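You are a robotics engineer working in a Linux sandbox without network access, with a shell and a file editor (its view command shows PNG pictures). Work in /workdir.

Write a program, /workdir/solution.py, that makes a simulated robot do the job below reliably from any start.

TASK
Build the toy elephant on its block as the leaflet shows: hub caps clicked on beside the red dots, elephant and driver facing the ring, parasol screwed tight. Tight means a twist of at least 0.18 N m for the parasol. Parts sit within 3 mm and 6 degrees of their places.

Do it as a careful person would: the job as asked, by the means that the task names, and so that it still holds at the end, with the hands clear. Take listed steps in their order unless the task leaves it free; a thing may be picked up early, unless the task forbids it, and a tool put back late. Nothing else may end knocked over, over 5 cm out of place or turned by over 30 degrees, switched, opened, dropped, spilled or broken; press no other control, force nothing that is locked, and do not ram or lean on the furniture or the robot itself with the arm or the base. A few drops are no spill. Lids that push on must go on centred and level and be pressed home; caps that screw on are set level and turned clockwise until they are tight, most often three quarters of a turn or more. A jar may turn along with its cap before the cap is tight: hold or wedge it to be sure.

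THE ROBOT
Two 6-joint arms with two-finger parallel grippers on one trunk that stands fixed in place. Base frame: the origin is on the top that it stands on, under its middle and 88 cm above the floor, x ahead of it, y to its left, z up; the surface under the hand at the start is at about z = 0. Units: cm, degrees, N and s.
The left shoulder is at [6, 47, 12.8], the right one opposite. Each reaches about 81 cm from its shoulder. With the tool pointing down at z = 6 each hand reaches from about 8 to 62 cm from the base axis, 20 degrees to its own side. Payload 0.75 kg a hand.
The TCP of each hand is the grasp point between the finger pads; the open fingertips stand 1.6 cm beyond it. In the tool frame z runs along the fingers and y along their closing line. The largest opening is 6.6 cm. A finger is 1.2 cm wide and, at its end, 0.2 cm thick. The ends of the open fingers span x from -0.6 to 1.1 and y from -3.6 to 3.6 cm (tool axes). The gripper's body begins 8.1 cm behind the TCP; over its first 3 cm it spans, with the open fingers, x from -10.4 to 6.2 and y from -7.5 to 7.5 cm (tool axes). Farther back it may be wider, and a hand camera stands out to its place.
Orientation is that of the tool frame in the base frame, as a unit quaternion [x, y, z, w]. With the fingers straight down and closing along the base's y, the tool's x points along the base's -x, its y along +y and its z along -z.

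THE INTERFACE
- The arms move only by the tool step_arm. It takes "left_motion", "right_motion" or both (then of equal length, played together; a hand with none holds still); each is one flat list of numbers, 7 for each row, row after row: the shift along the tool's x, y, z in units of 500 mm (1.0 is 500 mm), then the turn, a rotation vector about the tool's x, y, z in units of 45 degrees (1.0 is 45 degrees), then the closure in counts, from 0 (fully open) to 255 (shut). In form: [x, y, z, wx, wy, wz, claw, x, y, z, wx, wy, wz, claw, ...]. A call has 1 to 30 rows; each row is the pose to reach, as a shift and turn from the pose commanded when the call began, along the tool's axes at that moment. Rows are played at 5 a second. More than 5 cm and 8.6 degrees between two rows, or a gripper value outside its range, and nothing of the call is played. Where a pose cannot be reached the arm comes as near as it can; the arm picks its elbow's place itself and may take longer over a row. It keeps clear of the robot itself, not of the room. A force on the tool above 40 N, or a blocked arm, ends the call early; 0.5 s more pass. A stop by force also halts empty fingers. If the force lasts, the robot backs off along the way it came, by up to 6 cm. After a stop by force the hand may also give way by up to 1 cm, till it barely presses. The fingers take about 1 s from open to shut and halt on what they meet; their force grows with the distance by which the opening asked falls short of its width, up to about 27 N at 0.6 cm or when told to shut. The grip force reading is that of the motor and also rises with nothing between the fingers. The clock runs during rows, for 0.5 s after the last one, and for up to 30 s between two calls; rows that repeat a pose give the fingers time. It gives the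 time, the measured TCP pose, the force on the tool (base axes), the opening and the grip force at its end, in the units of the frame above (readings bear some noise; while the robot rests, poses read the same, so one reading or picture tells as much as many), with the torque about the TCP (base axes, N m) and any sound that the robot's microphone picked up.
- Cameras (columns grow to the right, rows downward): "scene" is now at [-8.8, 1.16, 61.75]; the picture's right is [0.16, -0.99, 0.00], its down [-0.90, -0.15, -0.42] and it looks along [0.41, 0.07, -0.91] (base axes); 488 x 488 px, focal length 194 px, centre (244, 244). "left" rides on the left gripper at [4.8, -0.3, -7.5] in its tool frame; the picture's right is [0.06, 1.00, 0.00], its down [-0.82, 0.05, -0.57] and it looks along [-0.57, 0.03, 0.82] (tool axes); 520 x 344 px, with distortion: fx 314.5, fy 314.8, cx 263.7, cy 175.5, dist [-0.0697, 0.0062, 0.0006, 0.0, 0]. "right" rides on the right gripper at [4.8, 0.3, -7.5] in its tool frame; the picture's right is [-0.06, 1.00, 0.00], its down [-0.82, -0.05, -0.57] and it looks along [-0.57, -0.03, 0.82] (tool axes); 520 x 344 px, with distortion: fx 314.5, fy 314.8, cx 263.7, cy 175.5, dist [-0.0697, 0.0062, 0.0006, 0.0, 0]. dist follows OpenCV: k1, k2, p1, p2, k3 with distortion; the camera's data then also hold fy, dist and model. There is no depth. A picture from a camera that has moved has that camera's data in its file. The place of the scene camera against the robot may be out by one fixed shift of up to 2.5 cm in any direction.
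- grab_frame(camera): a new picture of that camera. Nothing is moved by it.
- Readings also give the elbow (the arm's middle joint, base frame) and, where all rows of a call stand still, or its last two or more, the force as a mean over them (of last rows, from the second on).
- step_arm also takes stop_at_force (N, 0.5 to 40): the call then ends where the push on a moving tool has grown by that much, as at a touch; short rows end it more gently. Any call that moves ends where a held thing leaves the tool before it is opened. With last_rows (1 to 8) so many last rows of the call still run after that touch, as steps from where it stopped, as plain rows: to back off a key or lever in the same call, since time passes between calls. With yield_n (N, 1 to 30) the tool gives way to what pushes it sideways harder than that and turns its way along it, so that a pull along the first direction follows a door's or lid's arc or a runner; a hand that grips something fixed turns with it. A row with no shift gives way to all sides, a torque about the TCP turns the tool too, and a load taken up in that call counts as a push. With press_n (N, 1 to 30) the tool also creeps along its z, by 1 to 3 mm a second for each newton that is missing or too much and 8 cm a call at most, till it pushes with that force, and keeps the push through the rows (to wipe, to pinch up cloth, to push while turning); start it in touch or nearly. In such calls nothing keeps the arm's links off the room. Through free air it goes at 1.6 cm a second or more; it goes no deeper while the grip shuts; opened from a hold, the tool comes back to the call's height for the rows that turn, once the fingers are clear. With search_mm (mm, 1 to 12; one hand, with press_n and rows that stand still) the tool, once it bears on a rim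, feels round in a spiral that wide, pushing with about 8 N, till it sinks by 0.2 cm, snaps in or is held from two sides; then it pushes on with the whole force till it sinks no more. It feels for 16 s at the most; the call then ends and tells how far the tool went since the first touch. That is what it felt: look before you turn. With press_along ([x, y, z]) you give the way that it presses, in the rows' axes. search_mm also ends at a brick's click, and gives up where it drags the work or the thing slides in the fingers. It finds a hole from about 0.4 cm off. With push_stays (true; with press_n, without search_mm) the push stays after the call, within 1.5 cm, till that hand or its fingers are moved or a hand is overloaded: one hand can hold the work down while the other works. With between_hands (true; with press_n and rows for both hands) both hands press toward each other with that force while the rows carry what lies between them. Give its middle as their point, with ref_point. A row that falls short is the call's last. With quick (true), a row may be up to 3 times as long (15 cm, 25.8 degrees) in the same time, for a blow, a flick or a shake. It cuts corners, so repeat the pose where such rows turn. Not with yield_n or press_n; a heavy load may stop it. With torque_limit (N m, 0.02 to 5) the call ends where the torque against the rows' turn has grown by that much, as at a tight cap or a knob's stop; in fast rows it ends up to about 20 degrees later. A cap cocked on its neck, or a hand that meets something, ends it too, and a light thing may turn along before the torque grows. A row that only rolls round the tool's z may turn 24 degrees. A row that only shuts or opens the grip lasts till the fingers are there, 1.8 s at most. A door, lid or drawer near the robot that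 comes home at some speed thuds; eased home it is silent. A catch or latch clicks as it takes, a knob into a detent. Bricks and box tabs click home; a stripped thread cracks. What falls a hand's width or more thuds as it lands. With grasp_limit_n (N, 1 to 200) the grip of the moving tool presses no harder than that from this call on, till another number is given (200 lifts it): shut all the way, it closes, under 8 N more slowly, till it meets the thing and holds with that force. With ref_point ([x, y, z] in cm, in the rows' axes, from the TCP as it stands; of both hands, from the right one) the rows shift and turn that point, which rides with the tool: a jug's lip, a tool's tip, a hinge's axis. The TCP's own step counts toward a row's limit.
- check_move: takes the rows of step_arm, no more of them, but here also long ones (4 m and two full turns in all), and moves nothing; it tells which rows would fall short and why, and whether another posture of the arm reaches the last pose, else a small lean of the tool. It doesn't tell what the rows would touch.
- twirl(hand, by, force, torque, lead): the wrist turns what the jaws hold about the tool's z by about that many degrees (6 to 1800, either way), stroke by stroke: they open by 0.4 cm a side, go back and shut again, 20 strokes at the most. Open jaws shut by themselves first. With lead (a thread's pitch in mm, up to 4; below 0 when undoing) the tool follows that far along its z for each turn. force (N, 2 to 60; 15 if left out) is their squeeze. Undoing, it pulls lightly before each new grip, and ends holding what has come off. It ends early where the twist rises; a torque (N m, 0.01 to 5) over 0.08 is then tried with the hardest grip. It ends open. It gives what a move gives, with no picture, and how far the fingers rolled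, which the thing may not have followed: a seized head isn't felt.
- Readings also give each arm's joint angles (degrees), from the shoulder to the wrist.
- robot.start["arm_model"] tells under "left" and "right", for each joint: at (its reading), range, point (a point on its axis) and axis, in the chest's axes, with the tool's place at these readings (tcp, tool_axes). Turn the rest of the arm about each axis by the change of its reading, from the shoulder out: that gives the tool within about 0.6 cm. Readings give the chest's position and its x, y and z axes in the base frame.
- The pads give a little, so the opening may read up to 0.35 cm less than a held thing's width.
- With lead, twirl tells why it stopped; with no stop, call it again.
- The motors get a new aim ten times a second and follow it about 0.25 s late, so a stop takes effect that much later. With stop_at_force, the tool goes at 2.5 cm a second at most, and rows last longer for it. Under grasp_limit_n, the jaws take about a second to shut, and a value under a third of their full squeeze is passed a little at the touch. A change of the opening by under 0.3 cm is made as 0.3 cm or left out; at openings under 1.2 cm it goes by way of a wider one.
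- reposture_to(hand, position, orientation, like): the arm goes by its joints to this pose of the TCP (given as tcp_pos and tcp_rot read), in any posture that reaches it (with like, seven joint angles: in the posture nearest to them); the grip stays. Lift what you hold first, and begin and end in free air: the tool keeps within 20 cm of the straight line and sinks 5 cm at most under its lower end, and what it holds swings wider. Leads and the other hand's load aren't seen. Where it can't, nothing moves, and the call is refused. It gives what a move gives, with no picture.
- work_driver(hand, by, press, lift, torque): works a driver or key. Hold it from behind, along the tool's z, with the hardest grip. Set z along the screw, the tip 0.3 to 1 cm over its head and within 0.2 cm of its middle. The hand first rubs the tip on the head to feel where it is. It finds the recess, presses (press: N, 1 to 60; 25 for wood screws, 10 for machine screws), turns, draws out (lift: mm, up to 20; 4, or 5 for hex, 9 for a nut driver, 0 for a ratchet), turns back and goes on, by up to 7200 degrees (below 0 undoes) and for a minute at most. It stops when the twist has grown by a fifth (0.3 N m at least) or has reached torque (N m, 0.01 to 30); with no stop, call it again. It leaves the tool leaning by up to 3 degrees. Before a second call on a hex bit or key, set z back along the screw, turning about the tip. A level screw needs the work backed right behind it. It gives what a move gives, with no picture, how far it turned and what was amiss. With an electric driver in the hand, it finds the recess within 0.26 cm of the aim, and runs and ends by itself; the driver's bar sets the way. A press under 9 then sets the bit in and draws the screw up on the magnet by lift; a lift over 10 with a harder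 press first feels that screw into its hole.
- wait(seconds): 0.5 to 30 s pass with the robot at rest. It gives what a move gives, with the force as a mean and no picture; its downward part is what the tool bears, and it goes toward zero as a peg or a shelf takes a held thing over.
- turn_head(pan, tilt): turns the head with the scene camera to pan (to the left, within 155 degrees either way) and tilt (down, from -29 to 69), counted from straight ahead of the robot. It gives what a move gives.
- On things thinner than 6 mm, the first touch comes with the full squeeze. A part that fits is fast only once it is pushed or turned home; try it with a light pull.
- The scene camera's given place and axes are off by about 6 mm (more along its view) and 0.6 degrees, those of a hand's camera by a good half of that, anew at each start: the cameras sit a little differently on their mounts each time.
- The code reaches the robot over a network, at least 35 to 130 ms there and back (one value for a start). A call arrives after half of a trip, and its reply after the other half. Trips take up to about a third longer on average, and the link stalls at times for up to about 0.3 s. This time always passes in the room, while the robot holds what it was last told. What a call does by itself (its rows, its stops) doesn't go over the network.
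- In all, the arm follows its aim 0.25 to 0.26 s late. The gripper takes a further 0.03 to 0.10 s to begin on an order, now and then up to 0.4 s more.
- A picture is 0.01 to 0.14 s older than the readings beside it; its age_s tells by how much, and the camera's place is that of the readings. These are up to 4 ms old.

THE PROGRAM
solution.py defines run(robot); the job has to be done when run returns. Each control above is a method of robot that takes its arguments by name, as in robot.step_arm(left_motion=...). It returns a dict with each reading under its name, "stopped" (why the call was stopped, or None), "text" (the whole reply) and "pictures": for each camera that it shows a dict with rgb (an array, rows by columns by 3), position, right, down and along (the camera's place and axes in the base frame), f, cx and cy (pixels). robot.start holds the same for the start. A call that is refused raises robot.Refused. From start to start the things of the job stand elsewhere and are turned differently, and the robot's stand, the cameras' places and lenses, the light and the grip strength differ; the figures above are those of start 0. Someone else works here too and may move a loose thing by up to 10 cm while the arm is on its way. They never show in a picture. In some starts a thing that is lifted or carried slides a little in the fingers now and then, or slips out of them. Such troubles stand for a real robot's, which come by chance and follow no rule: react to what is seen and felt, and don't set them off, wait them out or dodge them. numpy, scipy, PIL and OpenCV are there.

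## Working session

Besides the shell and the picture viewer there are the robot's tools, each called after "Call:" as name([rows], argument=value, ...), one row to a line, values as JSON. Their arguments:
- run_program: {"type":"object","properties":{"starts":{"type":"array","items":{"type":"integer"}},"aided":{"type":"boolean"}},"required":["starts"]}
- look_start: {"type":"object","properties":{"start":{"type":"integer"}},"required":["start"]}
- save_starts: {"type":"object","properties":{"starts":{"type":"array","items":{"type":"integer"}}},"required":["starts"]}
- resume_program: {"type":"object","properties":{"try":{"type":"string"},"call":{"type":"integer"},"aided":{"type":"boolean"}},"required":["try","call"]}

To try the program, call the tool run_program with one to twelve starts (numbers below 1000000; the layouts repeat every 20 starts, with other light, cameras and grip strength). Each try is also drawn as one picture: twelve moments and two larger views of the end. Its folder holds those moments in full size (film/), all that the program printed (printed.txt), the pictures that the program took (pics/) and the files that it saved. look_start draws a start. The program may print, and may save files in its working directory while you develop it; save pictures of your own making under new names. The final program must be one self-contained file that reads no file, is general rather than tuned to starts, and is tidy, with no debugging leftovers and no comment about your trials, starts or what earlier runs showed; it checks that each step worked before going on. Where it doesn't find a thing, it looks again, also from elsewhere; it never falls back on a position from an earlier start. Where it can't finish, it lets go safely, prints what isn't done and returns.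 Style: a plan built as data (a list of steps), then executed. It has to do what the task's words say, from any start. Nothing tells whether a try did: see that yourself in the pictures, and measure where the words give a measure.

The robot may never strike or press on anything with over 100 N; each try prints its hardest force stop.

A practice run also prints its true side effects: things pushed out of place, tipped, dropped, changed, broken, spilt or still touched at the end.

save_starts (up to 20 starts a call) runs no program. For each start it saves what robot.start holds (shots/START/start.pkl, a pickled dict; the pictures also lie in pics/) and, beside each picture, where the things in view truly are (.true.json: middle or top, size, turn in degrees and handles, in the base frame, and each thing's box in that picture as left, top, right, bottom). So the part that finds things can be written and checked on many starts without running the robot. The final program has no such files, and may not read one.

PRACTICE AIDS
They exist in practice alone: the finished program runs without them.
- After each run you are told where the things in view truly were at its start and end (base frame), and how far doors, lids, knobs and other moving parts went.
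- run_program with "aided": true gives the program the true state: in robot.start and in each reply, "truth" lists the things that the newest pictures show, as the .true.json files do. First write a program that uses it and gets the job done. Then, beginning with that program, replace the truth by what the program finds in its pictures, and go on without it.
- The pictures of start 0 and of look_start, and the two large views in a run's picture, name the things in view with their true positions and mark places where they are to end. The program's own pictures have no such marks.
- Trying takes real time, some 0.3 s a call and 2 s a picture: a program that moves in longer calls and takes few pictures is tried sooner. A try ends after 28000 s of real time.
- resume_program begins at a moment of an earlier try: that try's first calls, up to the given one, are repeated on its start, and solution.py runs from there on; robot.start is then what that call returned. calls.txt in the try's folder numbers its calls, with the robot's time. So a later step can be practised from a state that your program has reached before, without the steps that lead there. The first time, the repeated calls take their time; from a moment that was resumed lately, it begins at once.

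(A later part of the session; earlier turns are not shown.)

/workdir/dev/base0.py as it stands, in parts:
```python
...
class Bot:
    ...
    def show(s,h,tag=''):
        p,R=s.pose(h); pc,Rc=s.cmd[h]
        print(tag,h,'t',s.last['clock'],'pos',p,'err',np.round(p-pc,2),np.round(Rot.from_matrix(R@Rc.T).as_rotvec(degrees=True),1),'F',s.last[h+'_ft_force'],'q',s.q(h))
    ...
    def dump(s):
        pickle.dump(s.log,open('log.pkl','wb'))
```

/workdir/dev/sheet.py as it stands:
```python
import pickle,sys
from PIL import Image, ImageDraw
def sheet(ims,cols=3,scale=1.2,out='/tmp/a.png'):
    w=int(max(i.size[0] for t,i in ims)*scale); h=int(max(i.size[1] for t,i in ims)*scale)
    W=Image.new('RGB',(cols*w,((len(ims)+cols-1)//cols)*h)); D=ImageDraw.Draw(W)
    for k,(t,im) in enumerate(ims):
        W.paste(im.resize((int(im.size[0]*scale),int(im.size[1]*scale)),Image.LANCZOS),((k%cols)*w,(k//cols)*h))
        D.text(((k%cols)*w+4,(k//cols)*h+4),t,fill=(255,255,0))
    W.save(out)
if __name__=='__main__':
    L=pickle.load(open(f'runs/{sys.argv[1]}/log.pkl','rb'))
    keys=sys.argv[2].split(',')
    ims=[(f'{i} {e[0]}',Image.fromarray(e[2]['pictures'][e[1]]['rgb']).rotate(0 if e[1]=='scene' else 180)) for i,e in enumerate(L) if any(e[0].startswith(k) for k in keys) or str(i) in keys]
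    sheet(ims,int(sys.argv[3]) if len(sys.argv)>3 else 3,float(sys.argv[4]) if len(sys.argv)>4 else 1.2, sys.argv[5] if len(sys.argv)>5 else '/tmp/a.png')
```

View /tmp/a.png

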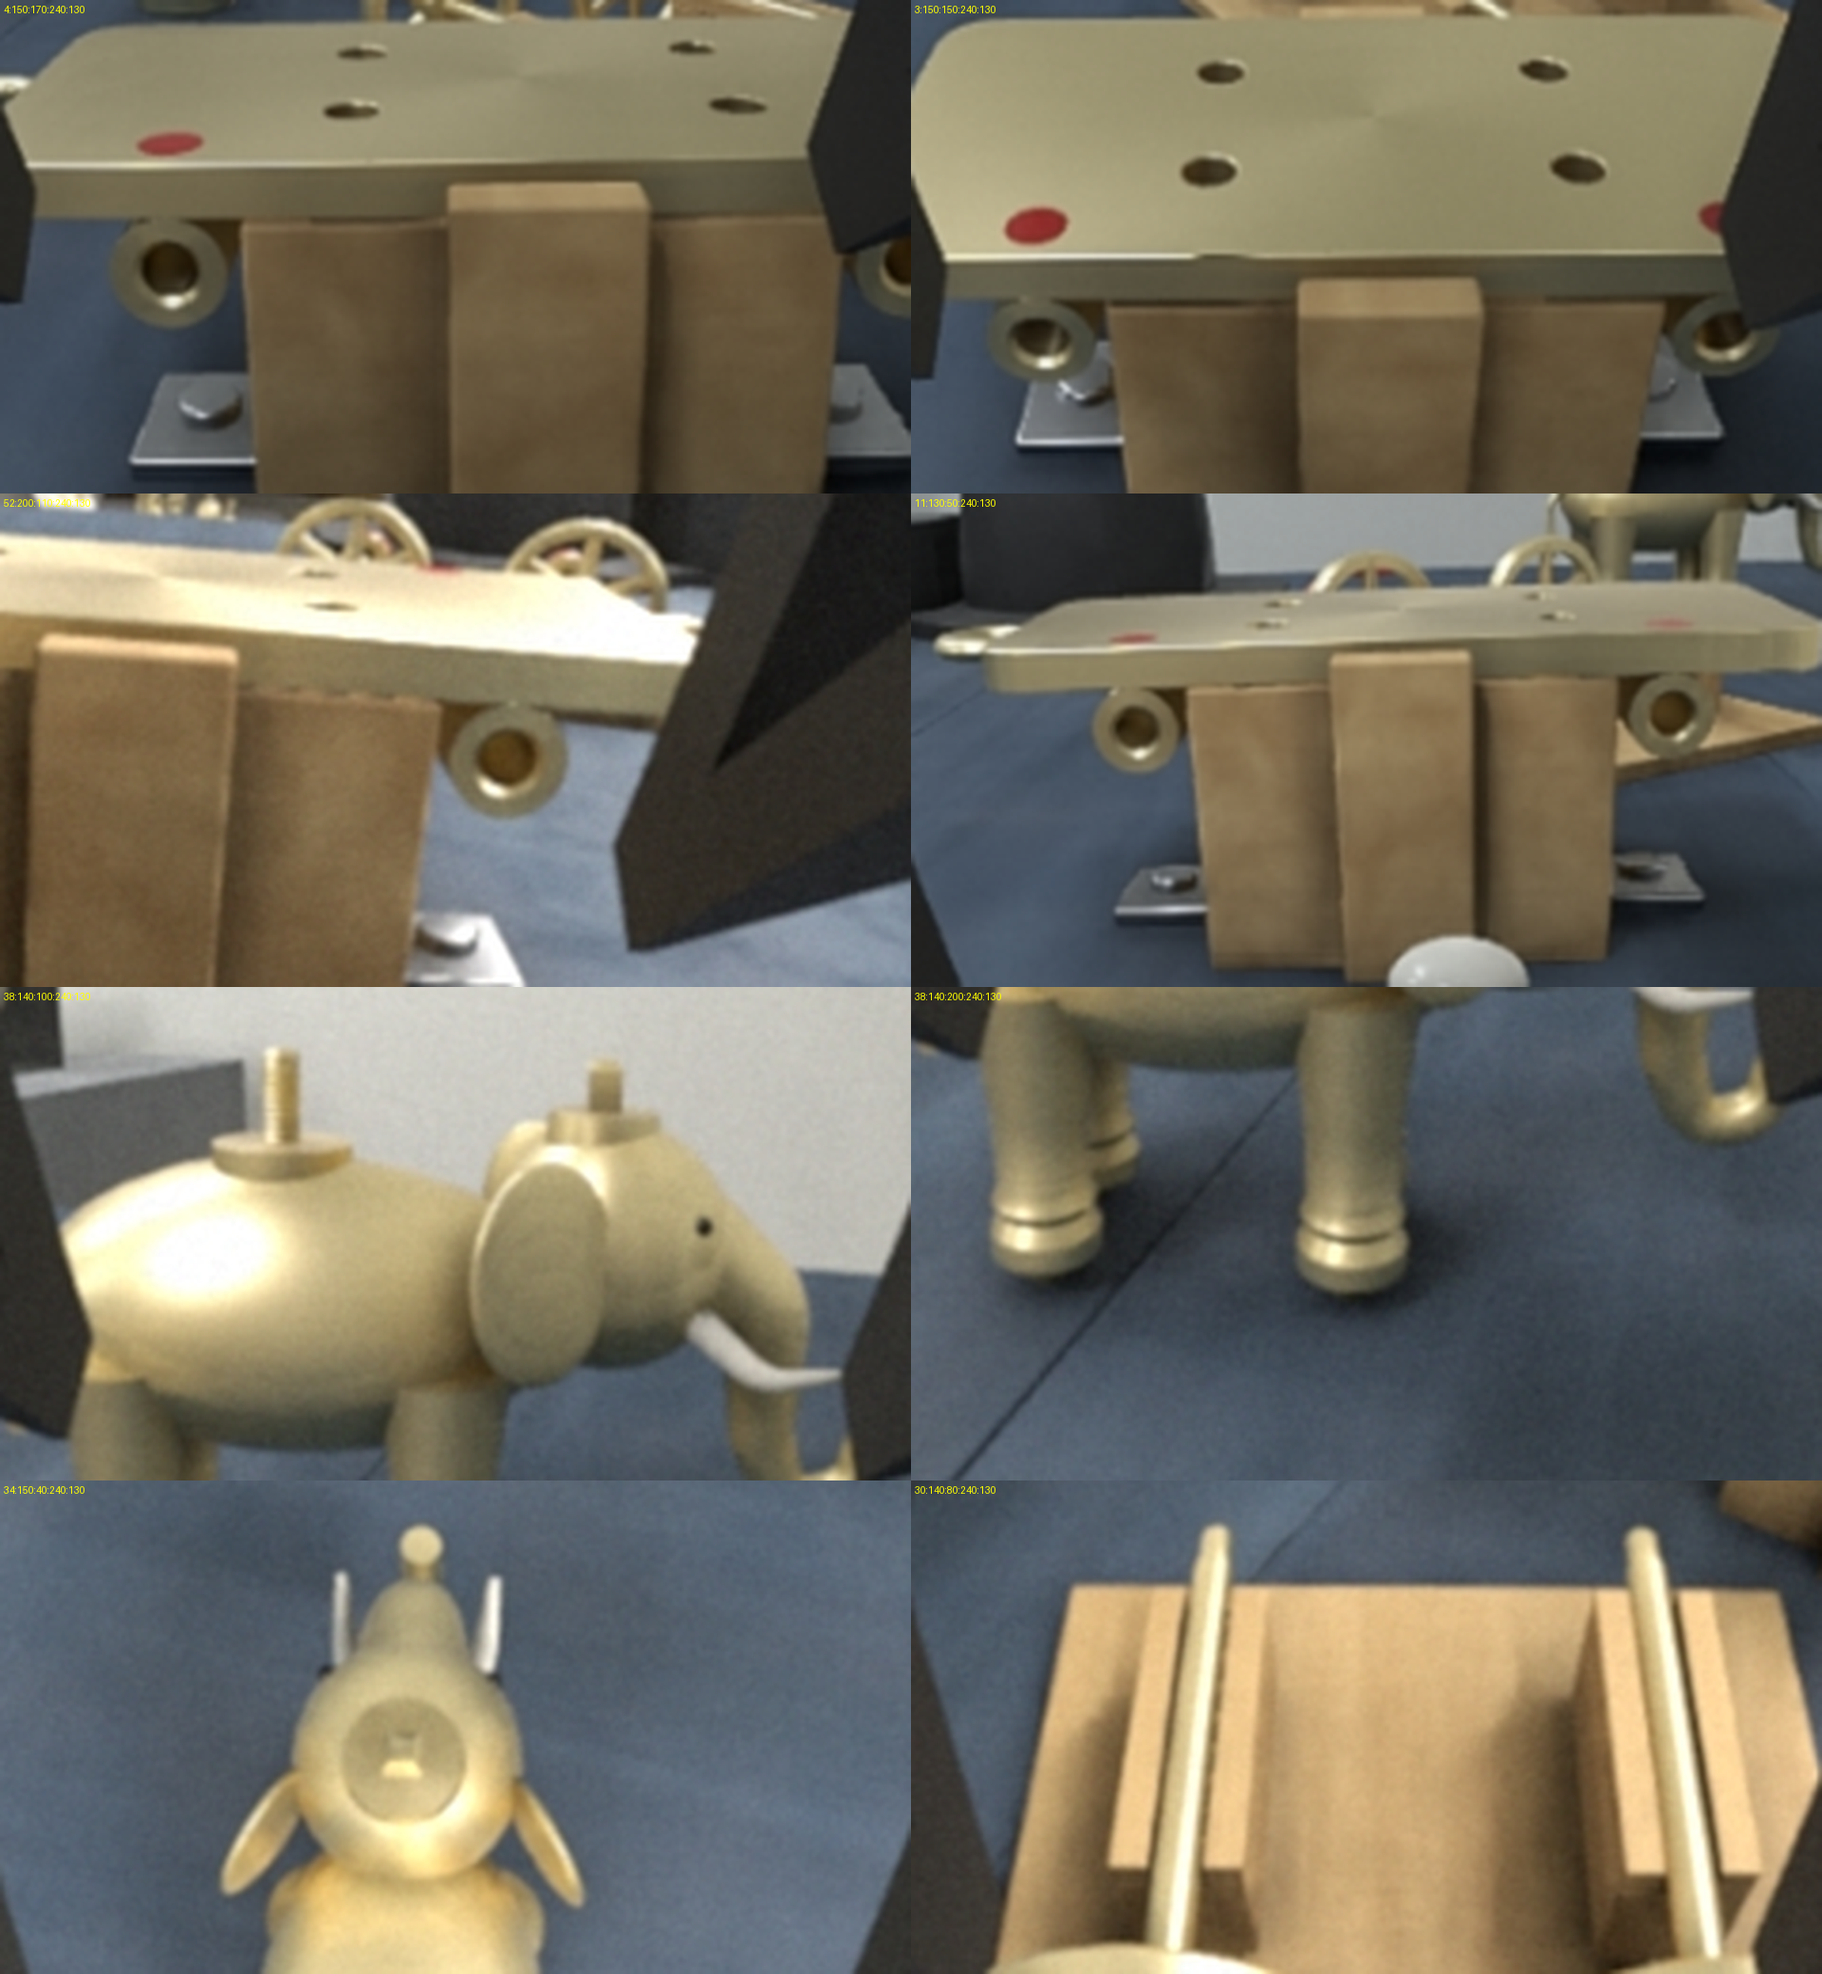

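```bash
mkdir -p /workdir/src && cd /workdir && cat > src/a_geometry.py <<'EOF'
import time
from collections import namedtuple

import cv2
import numpy as np
from scipy import ndimage
from scipy.spatial.transform import Rotation

# ---------------------------------------------------------------- geometry
# Lengths are in cm and angles in degrees. A pose is a 4 x 4 matrix.

X, Y, Z = np.eye(3)
inv = np.linalg.inv
norm = np.linalg.norm


def unit(v):
    v = np.asarray(v, float)
    return v / norm(v)


def shift(x, y=None, z=None):
    pose = np.eye(4)
    pose[:3, 3] = x if y is None else (x, y, z)
    return pose


def turn(rotvec):
    pose = np.eye(4)
    pose[:3, :3] = cv2.Rodrigues(np.radians(np.asarray(rotvec, float)))[0]
    return pose


def rx(angle):
    return turn(X * angle)


def ry(angle):
    return turn(Y * angle)


def rz(angle):
    return turn(Z * angle)


def nudge(twist):
    """The pose of a shift (first three numbers) and a rotation vector (last three)."""
    pose = turn(twist[3:6])
    pose[:3, 3] = twist[:3]
    return pose


def twist_of(pose):
    return np.r_[pose[:3, 3], Rotation.from_matrix(pose[:3, :3]).as_rotvec(degrees=True)]


def frame(origin, z, x):
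    """The pose at origin with this z axis and its x axis as near to x as can be."""
    z = unit(z)
    x = unit(np.asarray(x, float) - z * np.dot(x, z))
    pose = shift(origin)
    pose[:3, :3] = np.column_stack([x, np.cross(z, x), z])
    return pose


def apply(pose, points):
    return np.asarray(points, float) @ pose[:3, :3].T + pose[:3, 3]


def about(point, rotation):
    """This rotation, carried out about a point."""
    return shift(point) @ rotation @ shift(-np.asarray(point, float))


def heading(v):
    return np.degrees(np.arctan2(v[1], v[0]))


def angle_between(a, b):
    return np.degrees(np.arctan2(norm(np.cross(a, b)), np.dot(a, b)))


def wrap(angle):
    return (angle + 180) % 360 - 180


def turn_onto(a, b):
    """The smallest rotation that takes direction a to direction b."""
    axis = np.cross(a, b)
    return turn(axis / max(norm(axis), 1e-12) * angle_between(a, b))


EOF
cat > src/b_shapes.py <<'EOF'
# ---------------------------------------------------------------- shapes

BRASS, WOOD, RED, GREEN, WHITE, BLACK, HOLE = range(7)
Solid = namedtuple("Solid", "vertices faces colour weight")


def loft(rings, colour=BRASS, weight=1.0, closed=False):
    """A solid through rings of points, each counter-clockwise about the way to the next."""
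    rings = np.asarray(rings, float)
    count, n = rings.shape[:2]
    here, ahead = np.arange(n), (np.arange(n) + 1) % n
    faces = []
    for k in range(count if closed else count - 1):
        low, high = k * n, (k + 1) % count * n
        faces += [np.c_[low + here, low + ahead, high + ahead], np.c_[low + here, high + ahead, high + here]]
    vertices = rings.reshape(-1, 3)
    if not closed:
        top = (count - 1) * n
        faces += [np.c_[ahead, here, np.full(n, count * n)], np.c_[top + here, top + ahead, np.full(n, count * n + 1)]]
        vertices = np.vstack([vertices, rings[0].mean(0), rings[-1].mean(0)])
    return Solid(vertices, np.vstack(faces), colour, weight)


def placed(pose, solid):
    return solid._replace(vertices=apply(pose, solid.vertices))


def lathe(profile, pose=np.eye(4), sides=24, **kind):
    """A solid turned about z from (radius, height) pairs that run up its outside."""
    a = np.arange(sides) * 2 * np.pi / sides
    return placed(pose, loft([np.c_[r * np.cos(a), r * np.sin(a), np.full(sides, z)] for r, z in profile], **kind))


def prism(outline, low, high, pose=np.eye(4), **kind):
    return placed(pose, loft([np.c_[outline, np.full(len(outline), z)] for z in (low, high)], **kind))


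def box(low, high, **kind):
    (x0, y0, z0), (x1, y1, z1) = np.minimum(low, high), np.maximum(low, high)
    return prism([(x0, y0), (x1, y0), (x1, y1), (x0, y1)], z0, z1, **kind)


def egg(radii, pose, sides=24, **kind):
    a = np.linspace(0, np.pi, sides // 2 + 2)[1:-1]
    return lathe(zip(np.sin(a), -np.cos(a)), pose @ np.diag([*radii, 1]), sides, **kind)


def hose(points, radii, sides=12, **kind):
    """A bent rod through these points."""
    points = np.asarray(points, float)
    ways = np.gradient(points, axis=0)
    across = Y if abs(unit(ways[0])[1]) < 0.8 else Z
    a = np.arange(sides) * 2 * np.pi / sides
    circle = np.c_[np.cos(a), np.sin(a), np.zeros(sides)]
    return loft([apply(frame(p, way, across), circle * r) for p, way, r in zip(points, ways, radii)], **kind)


def spot(radius, pose, colour, weight=1.0):
    """A painted dot or the mouth of a hole, facing along z."""
    return lathe([(radius, -0.02), (radius, 0.004)], pose, 16, colour=colour, weight=weight)


def rounded(length, width, radius):
    a = np.radians(np.linspace(0, 90, 6))
    corner = np.c_[length / 2 - radius + radius * np.cos(a), width / 2 - radius + radius * np.sin(a)]
    half = np.vstack([corner, corner[::-1] * (-1, 1)])
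    return np.vstack([half, -half])


class Shape:
    """A thing made of solids, with the edges that may show in a picture."""

    def __init__(self, *solids):
        self.solids = solids
        starts = np.cumsum([0] + [len(s.vertices) for s in solids])
        self.vertices = np.vstack([s.vertices for s in solids])
        self.faces = np.vstack([s.faces + k for s, k in zip(solids, starts)])
        corners = self.vertices[self.faces]
        normals = np.cross(corners[:, 1] - corners[:, 0], corners[:, 2] - corners[:, 0])
        self.normals = normals / np.maximum(norm(normals, axis=1, keepdims=True), 1e-12)
        self.centres = corners.mean(1)
        self.face_colour = np.concatenate([np.full(len(s.faces), s.colour) for s in solids])
        face_weight = np.concatenate([np.full(len(s.faces), s.weight) for s in solids])
        halves = np.stack([self.faces, np.roll(self.faces, -1, 1)], 2).reshape(-1, 2)
        order = np.argsort(halves.min(1) * len(self.vertices) + halves.max(1), kind="stable").reshape(-1, 2)
        self.edges, self.edge_faces = halves[order[:, 0]], order // 3
        first, second = self.edge_faces.T
        self.sharp = (self.normals[first] * self.normals[second]).sum(1) < np.cos(np.radians(40))
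        self.edge_weight = face_weight[first]

    def facing(self, eye):
        return ((eye - self.centres) * self.normals).sum(1) > 0


EOF
cat > src/d_vision.py <<'EOF'
# ---------------------------------------------------------------- pictures


class Picture:
    """One camera picture with its lens and the camera's pose as the robot reads it."""

    def __init__(self, data):
        self.rgb = np.asarray(data["rgb"])
        self.height, self.width = self.rgb.shape[:2]
        self.focal = np.array([data["f"], data.get("fy", data["f"])])
        self.centre = np.array([data["cx"], data["cy"]])
        self.dist = np.asarray(data.get("dist", np.zeros(5)), float)
        self.read_pose = frame(data["position"], data["along"], data["right"])
        self.smooth = cv2.GaussianBlur(self.rgb.astype(np.float32), (0, 0), 0.7)

    def project(self, points):
        """Pixels of points in the camera's frame."""
        xy = points[..., :2] / np.maximum(points[..., 2:], 0.1)
        x, y = xy[..., 0], xy[..., 1]
        r2 = np.minimum(x * x + y * y, 3.0)
        k1, k2, p1, p2, k3 = self.dist
        gain = 1 + r2 * (k1 + r2 * (k2 + r2 * k3))
        bent = np.stack([x * gain + 2 * p1 * x * y + p2 * (r2 + 2 * x * x),
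                         y * gain + p1 * (r2 + 2 * y * y) + 2 * p2 * x * y], -1)
        return bent * self.focal + self.centre

    def rays(self, pixels):
        """Directions, in the camera's frame, that these pixels look along."""
        pixels = np.asarray(pixels, float)
        ray = np.concatenate([(pixels - self.centre) / self.focal, np.ones(pixels.shape[:-1] + (1,))], -1)
        for _ in range(6):
            ray[..., :2] += (pixels - self.project(ray)) / self.focal
        return ray

    def inside(self, pixels, border=3):
        return ((pixels > border) & (pixels < np.array([self.width, self.height]) - 1 - border)).all(-1)


def sample(image, pixels):
    pixels = np.asarray(pixels, np.float32)
    return cv2.remap(image, pixels[..., 0], pixels[..., 1], cv2.INTER_LINEAR, borderMode=cv2.BORDER_REPLICATE)


def covered(points, bodies, slack=0.06):
    """Which points (camera frame) lie behind a face of these (shape, pose) pairs."""
    hidden = np.zeros(len(points), bool)
    flat = points[:, :2] / points[:, 2:]
    for shape, pose in bodies:
        corners = apply(pose, shape.vertices)[shape.faces[shape.facing(inv(pose)[:3, 3])]]
        corners = corners[corners[..., 2].min(1) > 0.3]
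        if not len(corners):
            continue
        seen = corners[..., :2] / corners[..., 2:]
        low, high = seen.min(1), seen.max(1)
        near = np.flatnonzero(((flat >= low.min(0)) & (flat <= high.max(0))).all(1) & ~hidden)
        u, v = flat[near, :1], flat[near, 1:]
        i, j = np.nonzero((u >= low[:, 0]) & (u <= high[:, 0]) & (v >= low[:, 1]) & (v <= high[:, 1]))
        i = near[i]
        arms = seen[j] - flat[i, None]
        after, last = np.roll(arms, -1, 1), np.roll(arms, -2, 1)
        share = after[..., 0] * last[..., 1] - after[..., 1] * last[..., 0]
        share /= share.sum(1, keepdims=True) - 1e-18
        depth = 1 / np.maximum((share / corners[j, :, 2]).sum(1), 1e-9)
        hidden[i[(share > -1e-6).all(1) & (depth < points[i, 2] - slack)]] = True
    return hidden


Edges = namedtuple("Edges", "ends along points pixels normals weights colours outline")


def visible_edges(picture, shape, pose, bodies, spacing=3.0):
    """Points along the outline and the creases of a shape that the picture should show."""
    front = shape.facing(inv(pose)[:3, 3])[shape.edge_faces]
    outline = front[:, 0] != front[:, 1]
    chosen = np.flatnonzero((outline | (shape.sharp & front.all(1))) & (shape.edge_weight > 0))
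    ends = np.where(front[chosen, :1], shape.edges[chosen], shape.edges[chosen, ::-1])
    corners = apply(pose, shape.vertices)
    lengths = norm(picture.project(corners[ends[:, 1]]) - picture.project(corners[ends[:, 0]]), axis=1)
    run = np.cumsum(np.minimum(lengths, 600) * (corners[ends, 2].min(1) > 0.5))
    marks = np.arange(spacing / 2, run[-1] if len(run) else 0, spacing)
    k = np.searchsorted(run, marks)
    before = np.r_[0, run][k]
    along = ((marks - before) / (run[k] - before))[:, None]
    ends, chosen = ends[k], chosen[k]
    a, b = corners[ends[:, 0]], corners[ends[:, 1]]
    points = a + (b - a) * along
    pixels = picture.project(points)
    way = picture.project(points + (b - a) * 1e-3) - pixels
    normals = np.c_[-way[:, 1], way[:, 0]] / np.maximum(norm(way, axis=1, keepdims=True), 1e-12)
    keep = picture.inside(pixels)
    lifted = points.copy()
    lifted[:, :2] += normals * points[:, 2:] / picture.focal * 0.3 * outline[chosen, None]
    keep[keep] = ~covered(lifted[keep], bodies)
    others = [body for body in bodies if body[0] is not shape or body[1] is not pose]
    for side in (-2.0, 2.0):
        beside = points[keep]
        beside[:, :2] += normals[keep] * beside[:, 2:] / picture.focal * side
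        keep[keep] = ~covered(beside, others, slack=0.5)
    ends, along, chosen = ends[keep], along[keep], chosen[keep]
    own = shape.vertices[ends[:, 0]] * (1 - along) + shape.vertices[ends[:, 1]] * along
    return Edges(ends, along, own, pixels[keep], normals[keep],
                 shape.edge_weight[chosen] * np.where(outline[chosen], 1.0, 0.5),
                 shape.face_colour[shape.edge_faces[chosen, 0]], outline[chosen])


def find_edges(picture, edges, reach):
    """Where the picture has edges across each point: offsets, strengths, and which side is brighter."""
    steps = np.arange(-reach - 1.5, reach + 1.6, 0.5)
    line = edges.pixels[:, None] + edges.normals[:, None] * steps[:, None]
    aside = (edges.normals[:, ::-1] * (1, -1))[:, None]
    colours = sum(sample(picture.smooth, line + aside * k) for k in (-1, 0, 1)) / 3
    slope = colours[:, 2:] - colours[:, :-2]
    power = norm(slope, axis=2)
    left, middle, right = power[:, :-2], power[:, 1:-1], power[:, 2:]
    peaks = np.where((middle > left) & (middle >= right), middle, 0)
    best = np.argsort(-peaks, axis=1)[:, :4]
    left, middle, right, strength = (np.take_along_axis(v, best, 1) for v in (left, middle, right, peaks))
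    offsets = steps[best + 2] + 0.25 * (right - left) / np.maximum(2 * middle - left - right, 1e-3) * (strength > 0)
    brighter = np.take_along_axis(slope[:, 1:-1].sum(2), best, 1) / np.maximum(strength * 1.73, 1e-3)
    return offsets, strength ** 2 / (strength ** 2 + 12.0 ** 2), np.clip(brighter, -1, 1)


EOF
cat > dev/lib.py <<'EOF'
import sys,os,pickle,json,glob
_src=''.join(open(f).read() for f in sorted(glob.glob('/workdir/src/*.py')))
open('/tmp/_all.py','w').write(_src)
exec(compile(_src,'/tmp/_all.py','exec'))
np.set_printoptions(precision=2,suppress=True,linewidth=180)
from PIL import Image, ImageDraw
sys.path.insert(0,'/workdir/dev')
from sheet import sheet
def overlay(pic,bodies,scale=3,crop=None,hide=(),flip=True,spacing=3):
    im=Image.fromarray(pic.rgb).resize((pic.width*scale,pic.height*scale),Image.BICUBIC); D=ImageDraw.Draw(im)
    allp=[]
    for sh,T in bodies:
        e=visible_edges(pic,sh,T,list(bodies)+list(hide),spacing)
        for p,o in zip((e.pixels+0.5)*scale,e.outline):
            D.ellipse([p[0]-1,p[1]-1,p[0]+.5,p[1]+.5],fill=(255,0,255) if o else (0,255,255))
        allp.append(e.pixels)
    if crop:
        P=np.vstack(allp[:1]) if len(allp[0]) else np.array([[260,172]])
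        c=(P.min(0)+P.max(0))/2*scale
        im=im.crop((int(c[0]-crop[0]*scale/2),int(c[1]-crop[1]*scale/2),int(c[0]+crop[0]*scale/2),int(c[1]+crop[1]*scale/2)))
    return im.rotate(180) if flip else im
EOF
cat > dev/ba.py <<'EOF'
"""offline bundle adjustment of shape parameters and camera poses"""
from lib import *
def finger_mask(pic):
    m=np.zeros((344,520),np.uint8)
    return m
def coarse(pic,shape,T,hide=(),reach=45,mask=None):
    """slide the edges over the picture; returns pose turned about the camera"""
    e=visible_edges(pic,shape,T,[(shape,T)]+list(hide),4)
    g=cv2.GaussianBlur(pic.smooth,(0,0),1.2)
    gx,gy=cv2.Sobel(g,-1,1,0)/8,cv2.Sobel(g,-1,0,1)/8
    xx,yy,xy=(gx*gx).sum(2),(gy*gy).sum(2),(gx*gy).sum(2)
    n=xx+yy+16
    c2,s2=(xx-yy)/n,2*xy/n
    if mask is not None: c2=c2*~mask; s2=s2*~mask
    P=np.pad(np.dstack([c2,s2]),((reach,reach),(reach,reach),(0,0)))
    sc=np.zeros((2*reach+1,2*reach+1))
    for (u,v),nn,w in zip(np.round(e.pixels).astype(int),e.normals,e.weights):
        sc+=w*(P[v:v+2*reach+1,u:u+2*reach+1]@[nn[0]**2-nn[1]**2,2*nn[0]*nn[1]])
    j,i=np.unravel_index(sc.argmax(),sc.shape)
    c=e.pixels.mean(0)
    a,b=pic.rays([c,c+[i-reach,j-reach]])
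    return turn_onto(a,b)@T, sc.max()/e.weights.sum()
def bundle(pics,Ts,build,par,free,sched=((8,3),(6,2),(4,1.5),(3,1),(3,.8),(2,.6)),hide=None,masks=None,sig=(1,5),psig=0.3,T0=None,verbose=True):
    """Ts: object pose in each camera; build(par)->list of solids"""
    par=dict(par); par0=dict(par); Ts=[t.copy() for t in Ts]; T0=T0 or [t.copy() for t in Ts]; n=len(pics); m=len(free); bloom=0
    for reach,s in sched:
        sh=Shape(*build(par)); dV=[]
        for k in free:
            p=dict(par); p[k]+=1e-3; dV.append((np.vstack([x.vertices for x in build(p)])-sh.vertices)/1e-3)
        dV=np.array(dV).reshape(m,len(sh.vertices),3); obs=[]
        for i,(pic,T) in enumerate(zip(pics,Ts)):
            e=visible_edges(pic,sh,T,[(sh,T)]+(hide[i] if hide else []),2.5)
            if len(e.pixels)<3: obs.append(None); continue
            off,st,br=find_edges(pic,e,reach)
            w=e.weights.copy()
            if masks is not None: w*=~masks[i][tuple(np.round(e.pixels[:,::-1]).astype(int).T)]
            J=np.zeros((len(off),6+m))
            for k in range(6):
                d=np.zeros(6); d[k]=1e-3
                J[:,k]=((pic.project(apply(T@nudge(d),e.points))-e.pixels)*e.normals).sum(1)/1e-3
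            dP=dV[:,e.ends[:,0]]*(1-e.along)+dV[:,e.ends[:,1]]*e.along
            J[:,6:]=np.einsum('knc,nc->nk',dP,J[:,:3])
            obs.append((off,st,br,w,J))
        x=np.zeros(6*n+m+1); x[-1]=bloom
        for it in range(5):
            H=np.zeros((len(x),len(x))); g=np.zeros(len(x)); stats=[]
            for i,o in enumerate(obs):
                ii=np.arange(6*i,6*i+6); pw=np.repeat([1/sig[0]**2,1/sig[1]**2],3)
                H[ii,ii]+=pw; g[ii]-=pw*(twist_of(inv(T0[i])@Ts[i])+x[ii])
                if o is None: stats.append((0,0)); continue
                off,st,br,w,J=o; idx=np.r_[ii,6*n+np.arange(m+1)]
                r=off+br*x[-1]-(J@x[idx[:-1]])[:,None]
                a=st*np.exp(-r*r/(2*s*s)); tot=a.sum(1); a/=(tot+1e-12)[:,None]
                W=w*tot/(tot+0.15); rr=(a*r).sum(1); JJ=np.c_[J,-(a*br).sum(1)]
                H[np.ix_(idx,idx)]+=JJ.T@(JJ*W[:,None])/(s*s*3); g[idx]+=JJ.T@(W*rr)/(s*s*3)
                stats.append((W.sum()/w.sum(),np.sqrt((W*rr*rr).sum()/W.sum())))
            for k,name in enumerate(free):
                H[6*n+k,6*n+k]+=1/psig**2; g[6*n+k]-=(par[name]+x[6*n+k]-par0[name])/psig**2
            H[-1,-1]+=1/.3**2; g[-1]-=x[-1]/.3**2
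            x+=np.linalg.solve(H,g)
        Ts=[T@nudge(x[6*i:6*i+6]) for i,T in enumerate(Ts)]; bloom=x[-1]
        for k,name in enumerate(free): par[name]+=x[6*n+k]
    sd=np.sqrt(np.diag(inv(H)))
    if verbose:
        print(' '.join(f'{k}={par[k]:.3f}({sd[6*n+i]:.3f})' for i,k in enumerate(free)),'bloom %.2f'%bloom)
        print('inl',np.array(stats)[:,0]); print('rms',np.array(stats)[:,1])
    return Ts,par,np.array(stats)
def dark_mask(pics):
    """finger region from the maximum over many pictures"""
    g=np.percentile(np.array([p.rgb.max(2) for p in pics]),85,axis=0)
    return g
def load(run,keys):
    L=pickle.load(open(f'/workdir/runs/{run}/log.pkl','rb')); out=[]
    for i,e in enumerate(L):
        if any((isinstance(k,str) and e[0].startswith(k)) or k==i for k in keys):
            p=Picture(e[2]['pictures'][e[1]]); p.cam=e[1]; p.state=e[3]; p.tag=f'{i} {e[0]}'; p.truth=e[2].get('truth'); out.append(p)
    return out
def finger_region(run,cam):
    pics=[p for p in load(run,['']) if p.cam==cam and p.state[cam+'_opening']>6.4]
    A=np.array([cv2.GaussianBlur(p.rgb.astype(np.float32),(0,0),1.5) for p in pics])
    A=np.abs(A[...,2]-A[...,0])
    m=np.percentile(A,80,axis=0)<13
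    return ndimage.binary_dilation(ndimage.binary_opening(m,iterations=2),iterations=4)
EOF
cat > dev/m_cart.py <<'EOF'
from ba import *
P=dict(L=14,W=6.4,rc=0.8,t=0.8,hx0=-2.4,hx1=2.6,hy=1.35,hr=0.36,dx0=-4.4,dx1=4.4,dy=-2.6,dr=0.4,ax=4.4,az=-1.45,ar=0.65,ay=3.1,br=0.34,
       bl=3.6,bw=3.2,H=5.7,cl=1.0,cy=3.9,cz=-0.3,ringx=-7.8,ringr=0.75,ringt=0.2,ringz=-0.4)
def build(p):
    g=lambda k:p[k]
    S=[prism(rounded(p['L'],p['W'],p['rc']),-p['t'],0)]
    S+=[spot(p['hr'],shift(x,y,0),HOLE) for x in (p['hx0'],p['hx1']) for y in (-p['hy'],p['hy'])]
    S+=[spot(p['dr'],shift(x,p['dy'],0),RED) for x in (p['dx0'],p['dx1'])]
    for x in (-p['ax'],p['ax']):
        S.append(lathe([(p['ar'],-p['ay']),(p['ar'],p['ay'])],shift(x,0,p['az'])@rx(90)))
        S+=[spot(p['br'],shift(x,s*p['ay'],p['az'])@rx(-90*s),HOLE) for s in (1,-1)]
    S.append(box((-p['bl'],-p['bw'],-p['H']),(p['bl'],p['bw'],-p['t']),colour=WOOD))
    S+=[box((-p['cl'],s*p['bw'],-p['H']),(p['cl'],s*p['cy'],p['cz']),colour=WOOD) for s in (1,-1)]
    a=np.arange(10)*np.pi/5
    S.append(lathe(zip(p['ringr']+p['ringt']*np.cos(a),p['ringt']*np.sin(a)),shift(p['ringx'],0,p['ringz']),closed=True))
    return S
if __name__=='__main__':
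    run=sys.argv[1]
    pics=[p for p in load(run,['cart']) if p.cam=='right']
    mask=finger_region(run,'right')
    W=shift(22.6,3,5.7); sh=Shape(*build(P))
    Ts=[]
    for p in pics:
        T=inv(p.read_pose)@W
        best=max((coarse(p,sh,about(T[:3,3],turn(unit(T[:3,3])*a))@T,mask=mask) for a in (-6,-3,0,3,6)),key=lambda r:r[1]); Ts.append(best[0])
    Ts,_,_=bundle(pics,Ts,build,P,[],masks=[mask]*len(pics))
    free=[k for k in P if k not in('W',)]
    Ts,par,_=bundle(pics,Ts,build,P,free,masks=[mask]*len(pics))
    Ts,par,_=bundle(pics,Ts,build,par,free,masks=[mask]*len(pics),sched=((3,1),(2,.7),(2,.5)))
    sh=Shape(*build(par))
    sheet([(p.tag,overlay(p,[(sh,T)],2,(320,240))) for p,T in list(zip(pics,Ts))[:12:2]],3,1)
    pickle.dump((Ts,par),open(f'/tmp/cart_{run}.pkl','wb'))
EOF
cd dev; time python3 m_cart.py 006_start21
```

```text
 bloom 0.26
inl [0.56 0.6  0.63 0.62 0.58 0.62 0.61 0.62 0.65 0.71 0.58 0.61 0.64 0.62 0.61 0.64 0.57 0.61 0.6  0.62 0.64 0.56 0.64 0.64 0.6  0.69]
rms [0.56 0.5  0.48 0.5  0.54 0.57 0.53 0.53 0.49 0.57 0.63 0.56 0.53 0.53 0.48 0.45 0.55 0.52 0.61 0.52 0.48 0.62 0.51 0.48 0.56 0.48]
L=14.080(0.011) rc=0.806(0.010) t=0.650(0.004) hx0=-2.314(0.005) hx1=2.720(0.005) hy=1.352(0.003) hr=0.351(0.003) dx0=-4.442(0.007) dx1=4.434(0.006) dy=-2.580(0.004) dr=0.384(0.003) ax=4.241(0.006) az=-1.419(0.008) ar=0.527(0.004) ay=3.172(0.005) br=0.329(0.006) bl=3.500(0.004) bw=3.366(0.003) H=5.672(0.009) cl=1.081(0.003) cy=4.049(0.003) cz=-0.229(0.004) ringx=-7.803(0.010) ringr=0.799(0.004) ringt=0.125(0.003) ringz=-0.240(0.006) bloom 0.11
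inl [0.7  0.73 0.74 0.74 0.71 0.72 0.73 0.75 0.72 0.81 0.75 0.73 0.75 0.7  0.74 0.78 0.71 0.74 0.77 0.75 0.76 0.76 0.76 0.75 0.71 0.81]
rms [0.4  0.32 0.38 0.32 0.43 0.37 0.37 0.3  0.33 0.37 0.34 0.32 0.33 0.39 0.31 0.33 0.39 0.34 0.4  0.35 0.34 0.44 0.31 0.36 0.39 0.35]
L=14.085(0.010) rc=0.808(0.008) t=0.649(0.003) hx0=-2.314(0.004) hx1=2.721(0.004) hy=1.352(0.002) hr=0.353(0.002) dx0=-4.443(0.006) dx1=4.436(0.005) dy=-2.580(0.003) dr=0.385(0.002) ax=4.249(0.005) az=-1.423(0.007) ar=0.532(0.003) ay=3.182(0.004) br=0.327(0.005) bl=3.500(0.003) bw=3.366(0.003) H=5.671(0.008) cl=1.081(0.002) cy=4.049(0.003) cz=-0.230(0.003) ringx=-7.803(0.008) ringr=0.799(0.003) ringt=0.126(0.003) ringz=-0.241(0.005) bloom 0.13
inl [0.67 0.71 0.71 0.73 0.67 0.7  0.71 0.75 0.7  0.79 0.73 0.71 0.73 0.67 0.72 0.76 0.68 0.72 0.74 0.72 0.75 0.73 0.74 0.73 0.69 0.78]
rms [0.34 0.3  0.35 0.3  0.33 0.35 0.35 0.27 0.29 0.34 0.33 0.3  0.29 0.36 0.29 0.3  0.3  0.33 0.38 0.33 0.32 0.41 0.29 0.34 0.36 0.34]
real	0m10.265s
user	0m10.217s
sys	0m0.450s
```

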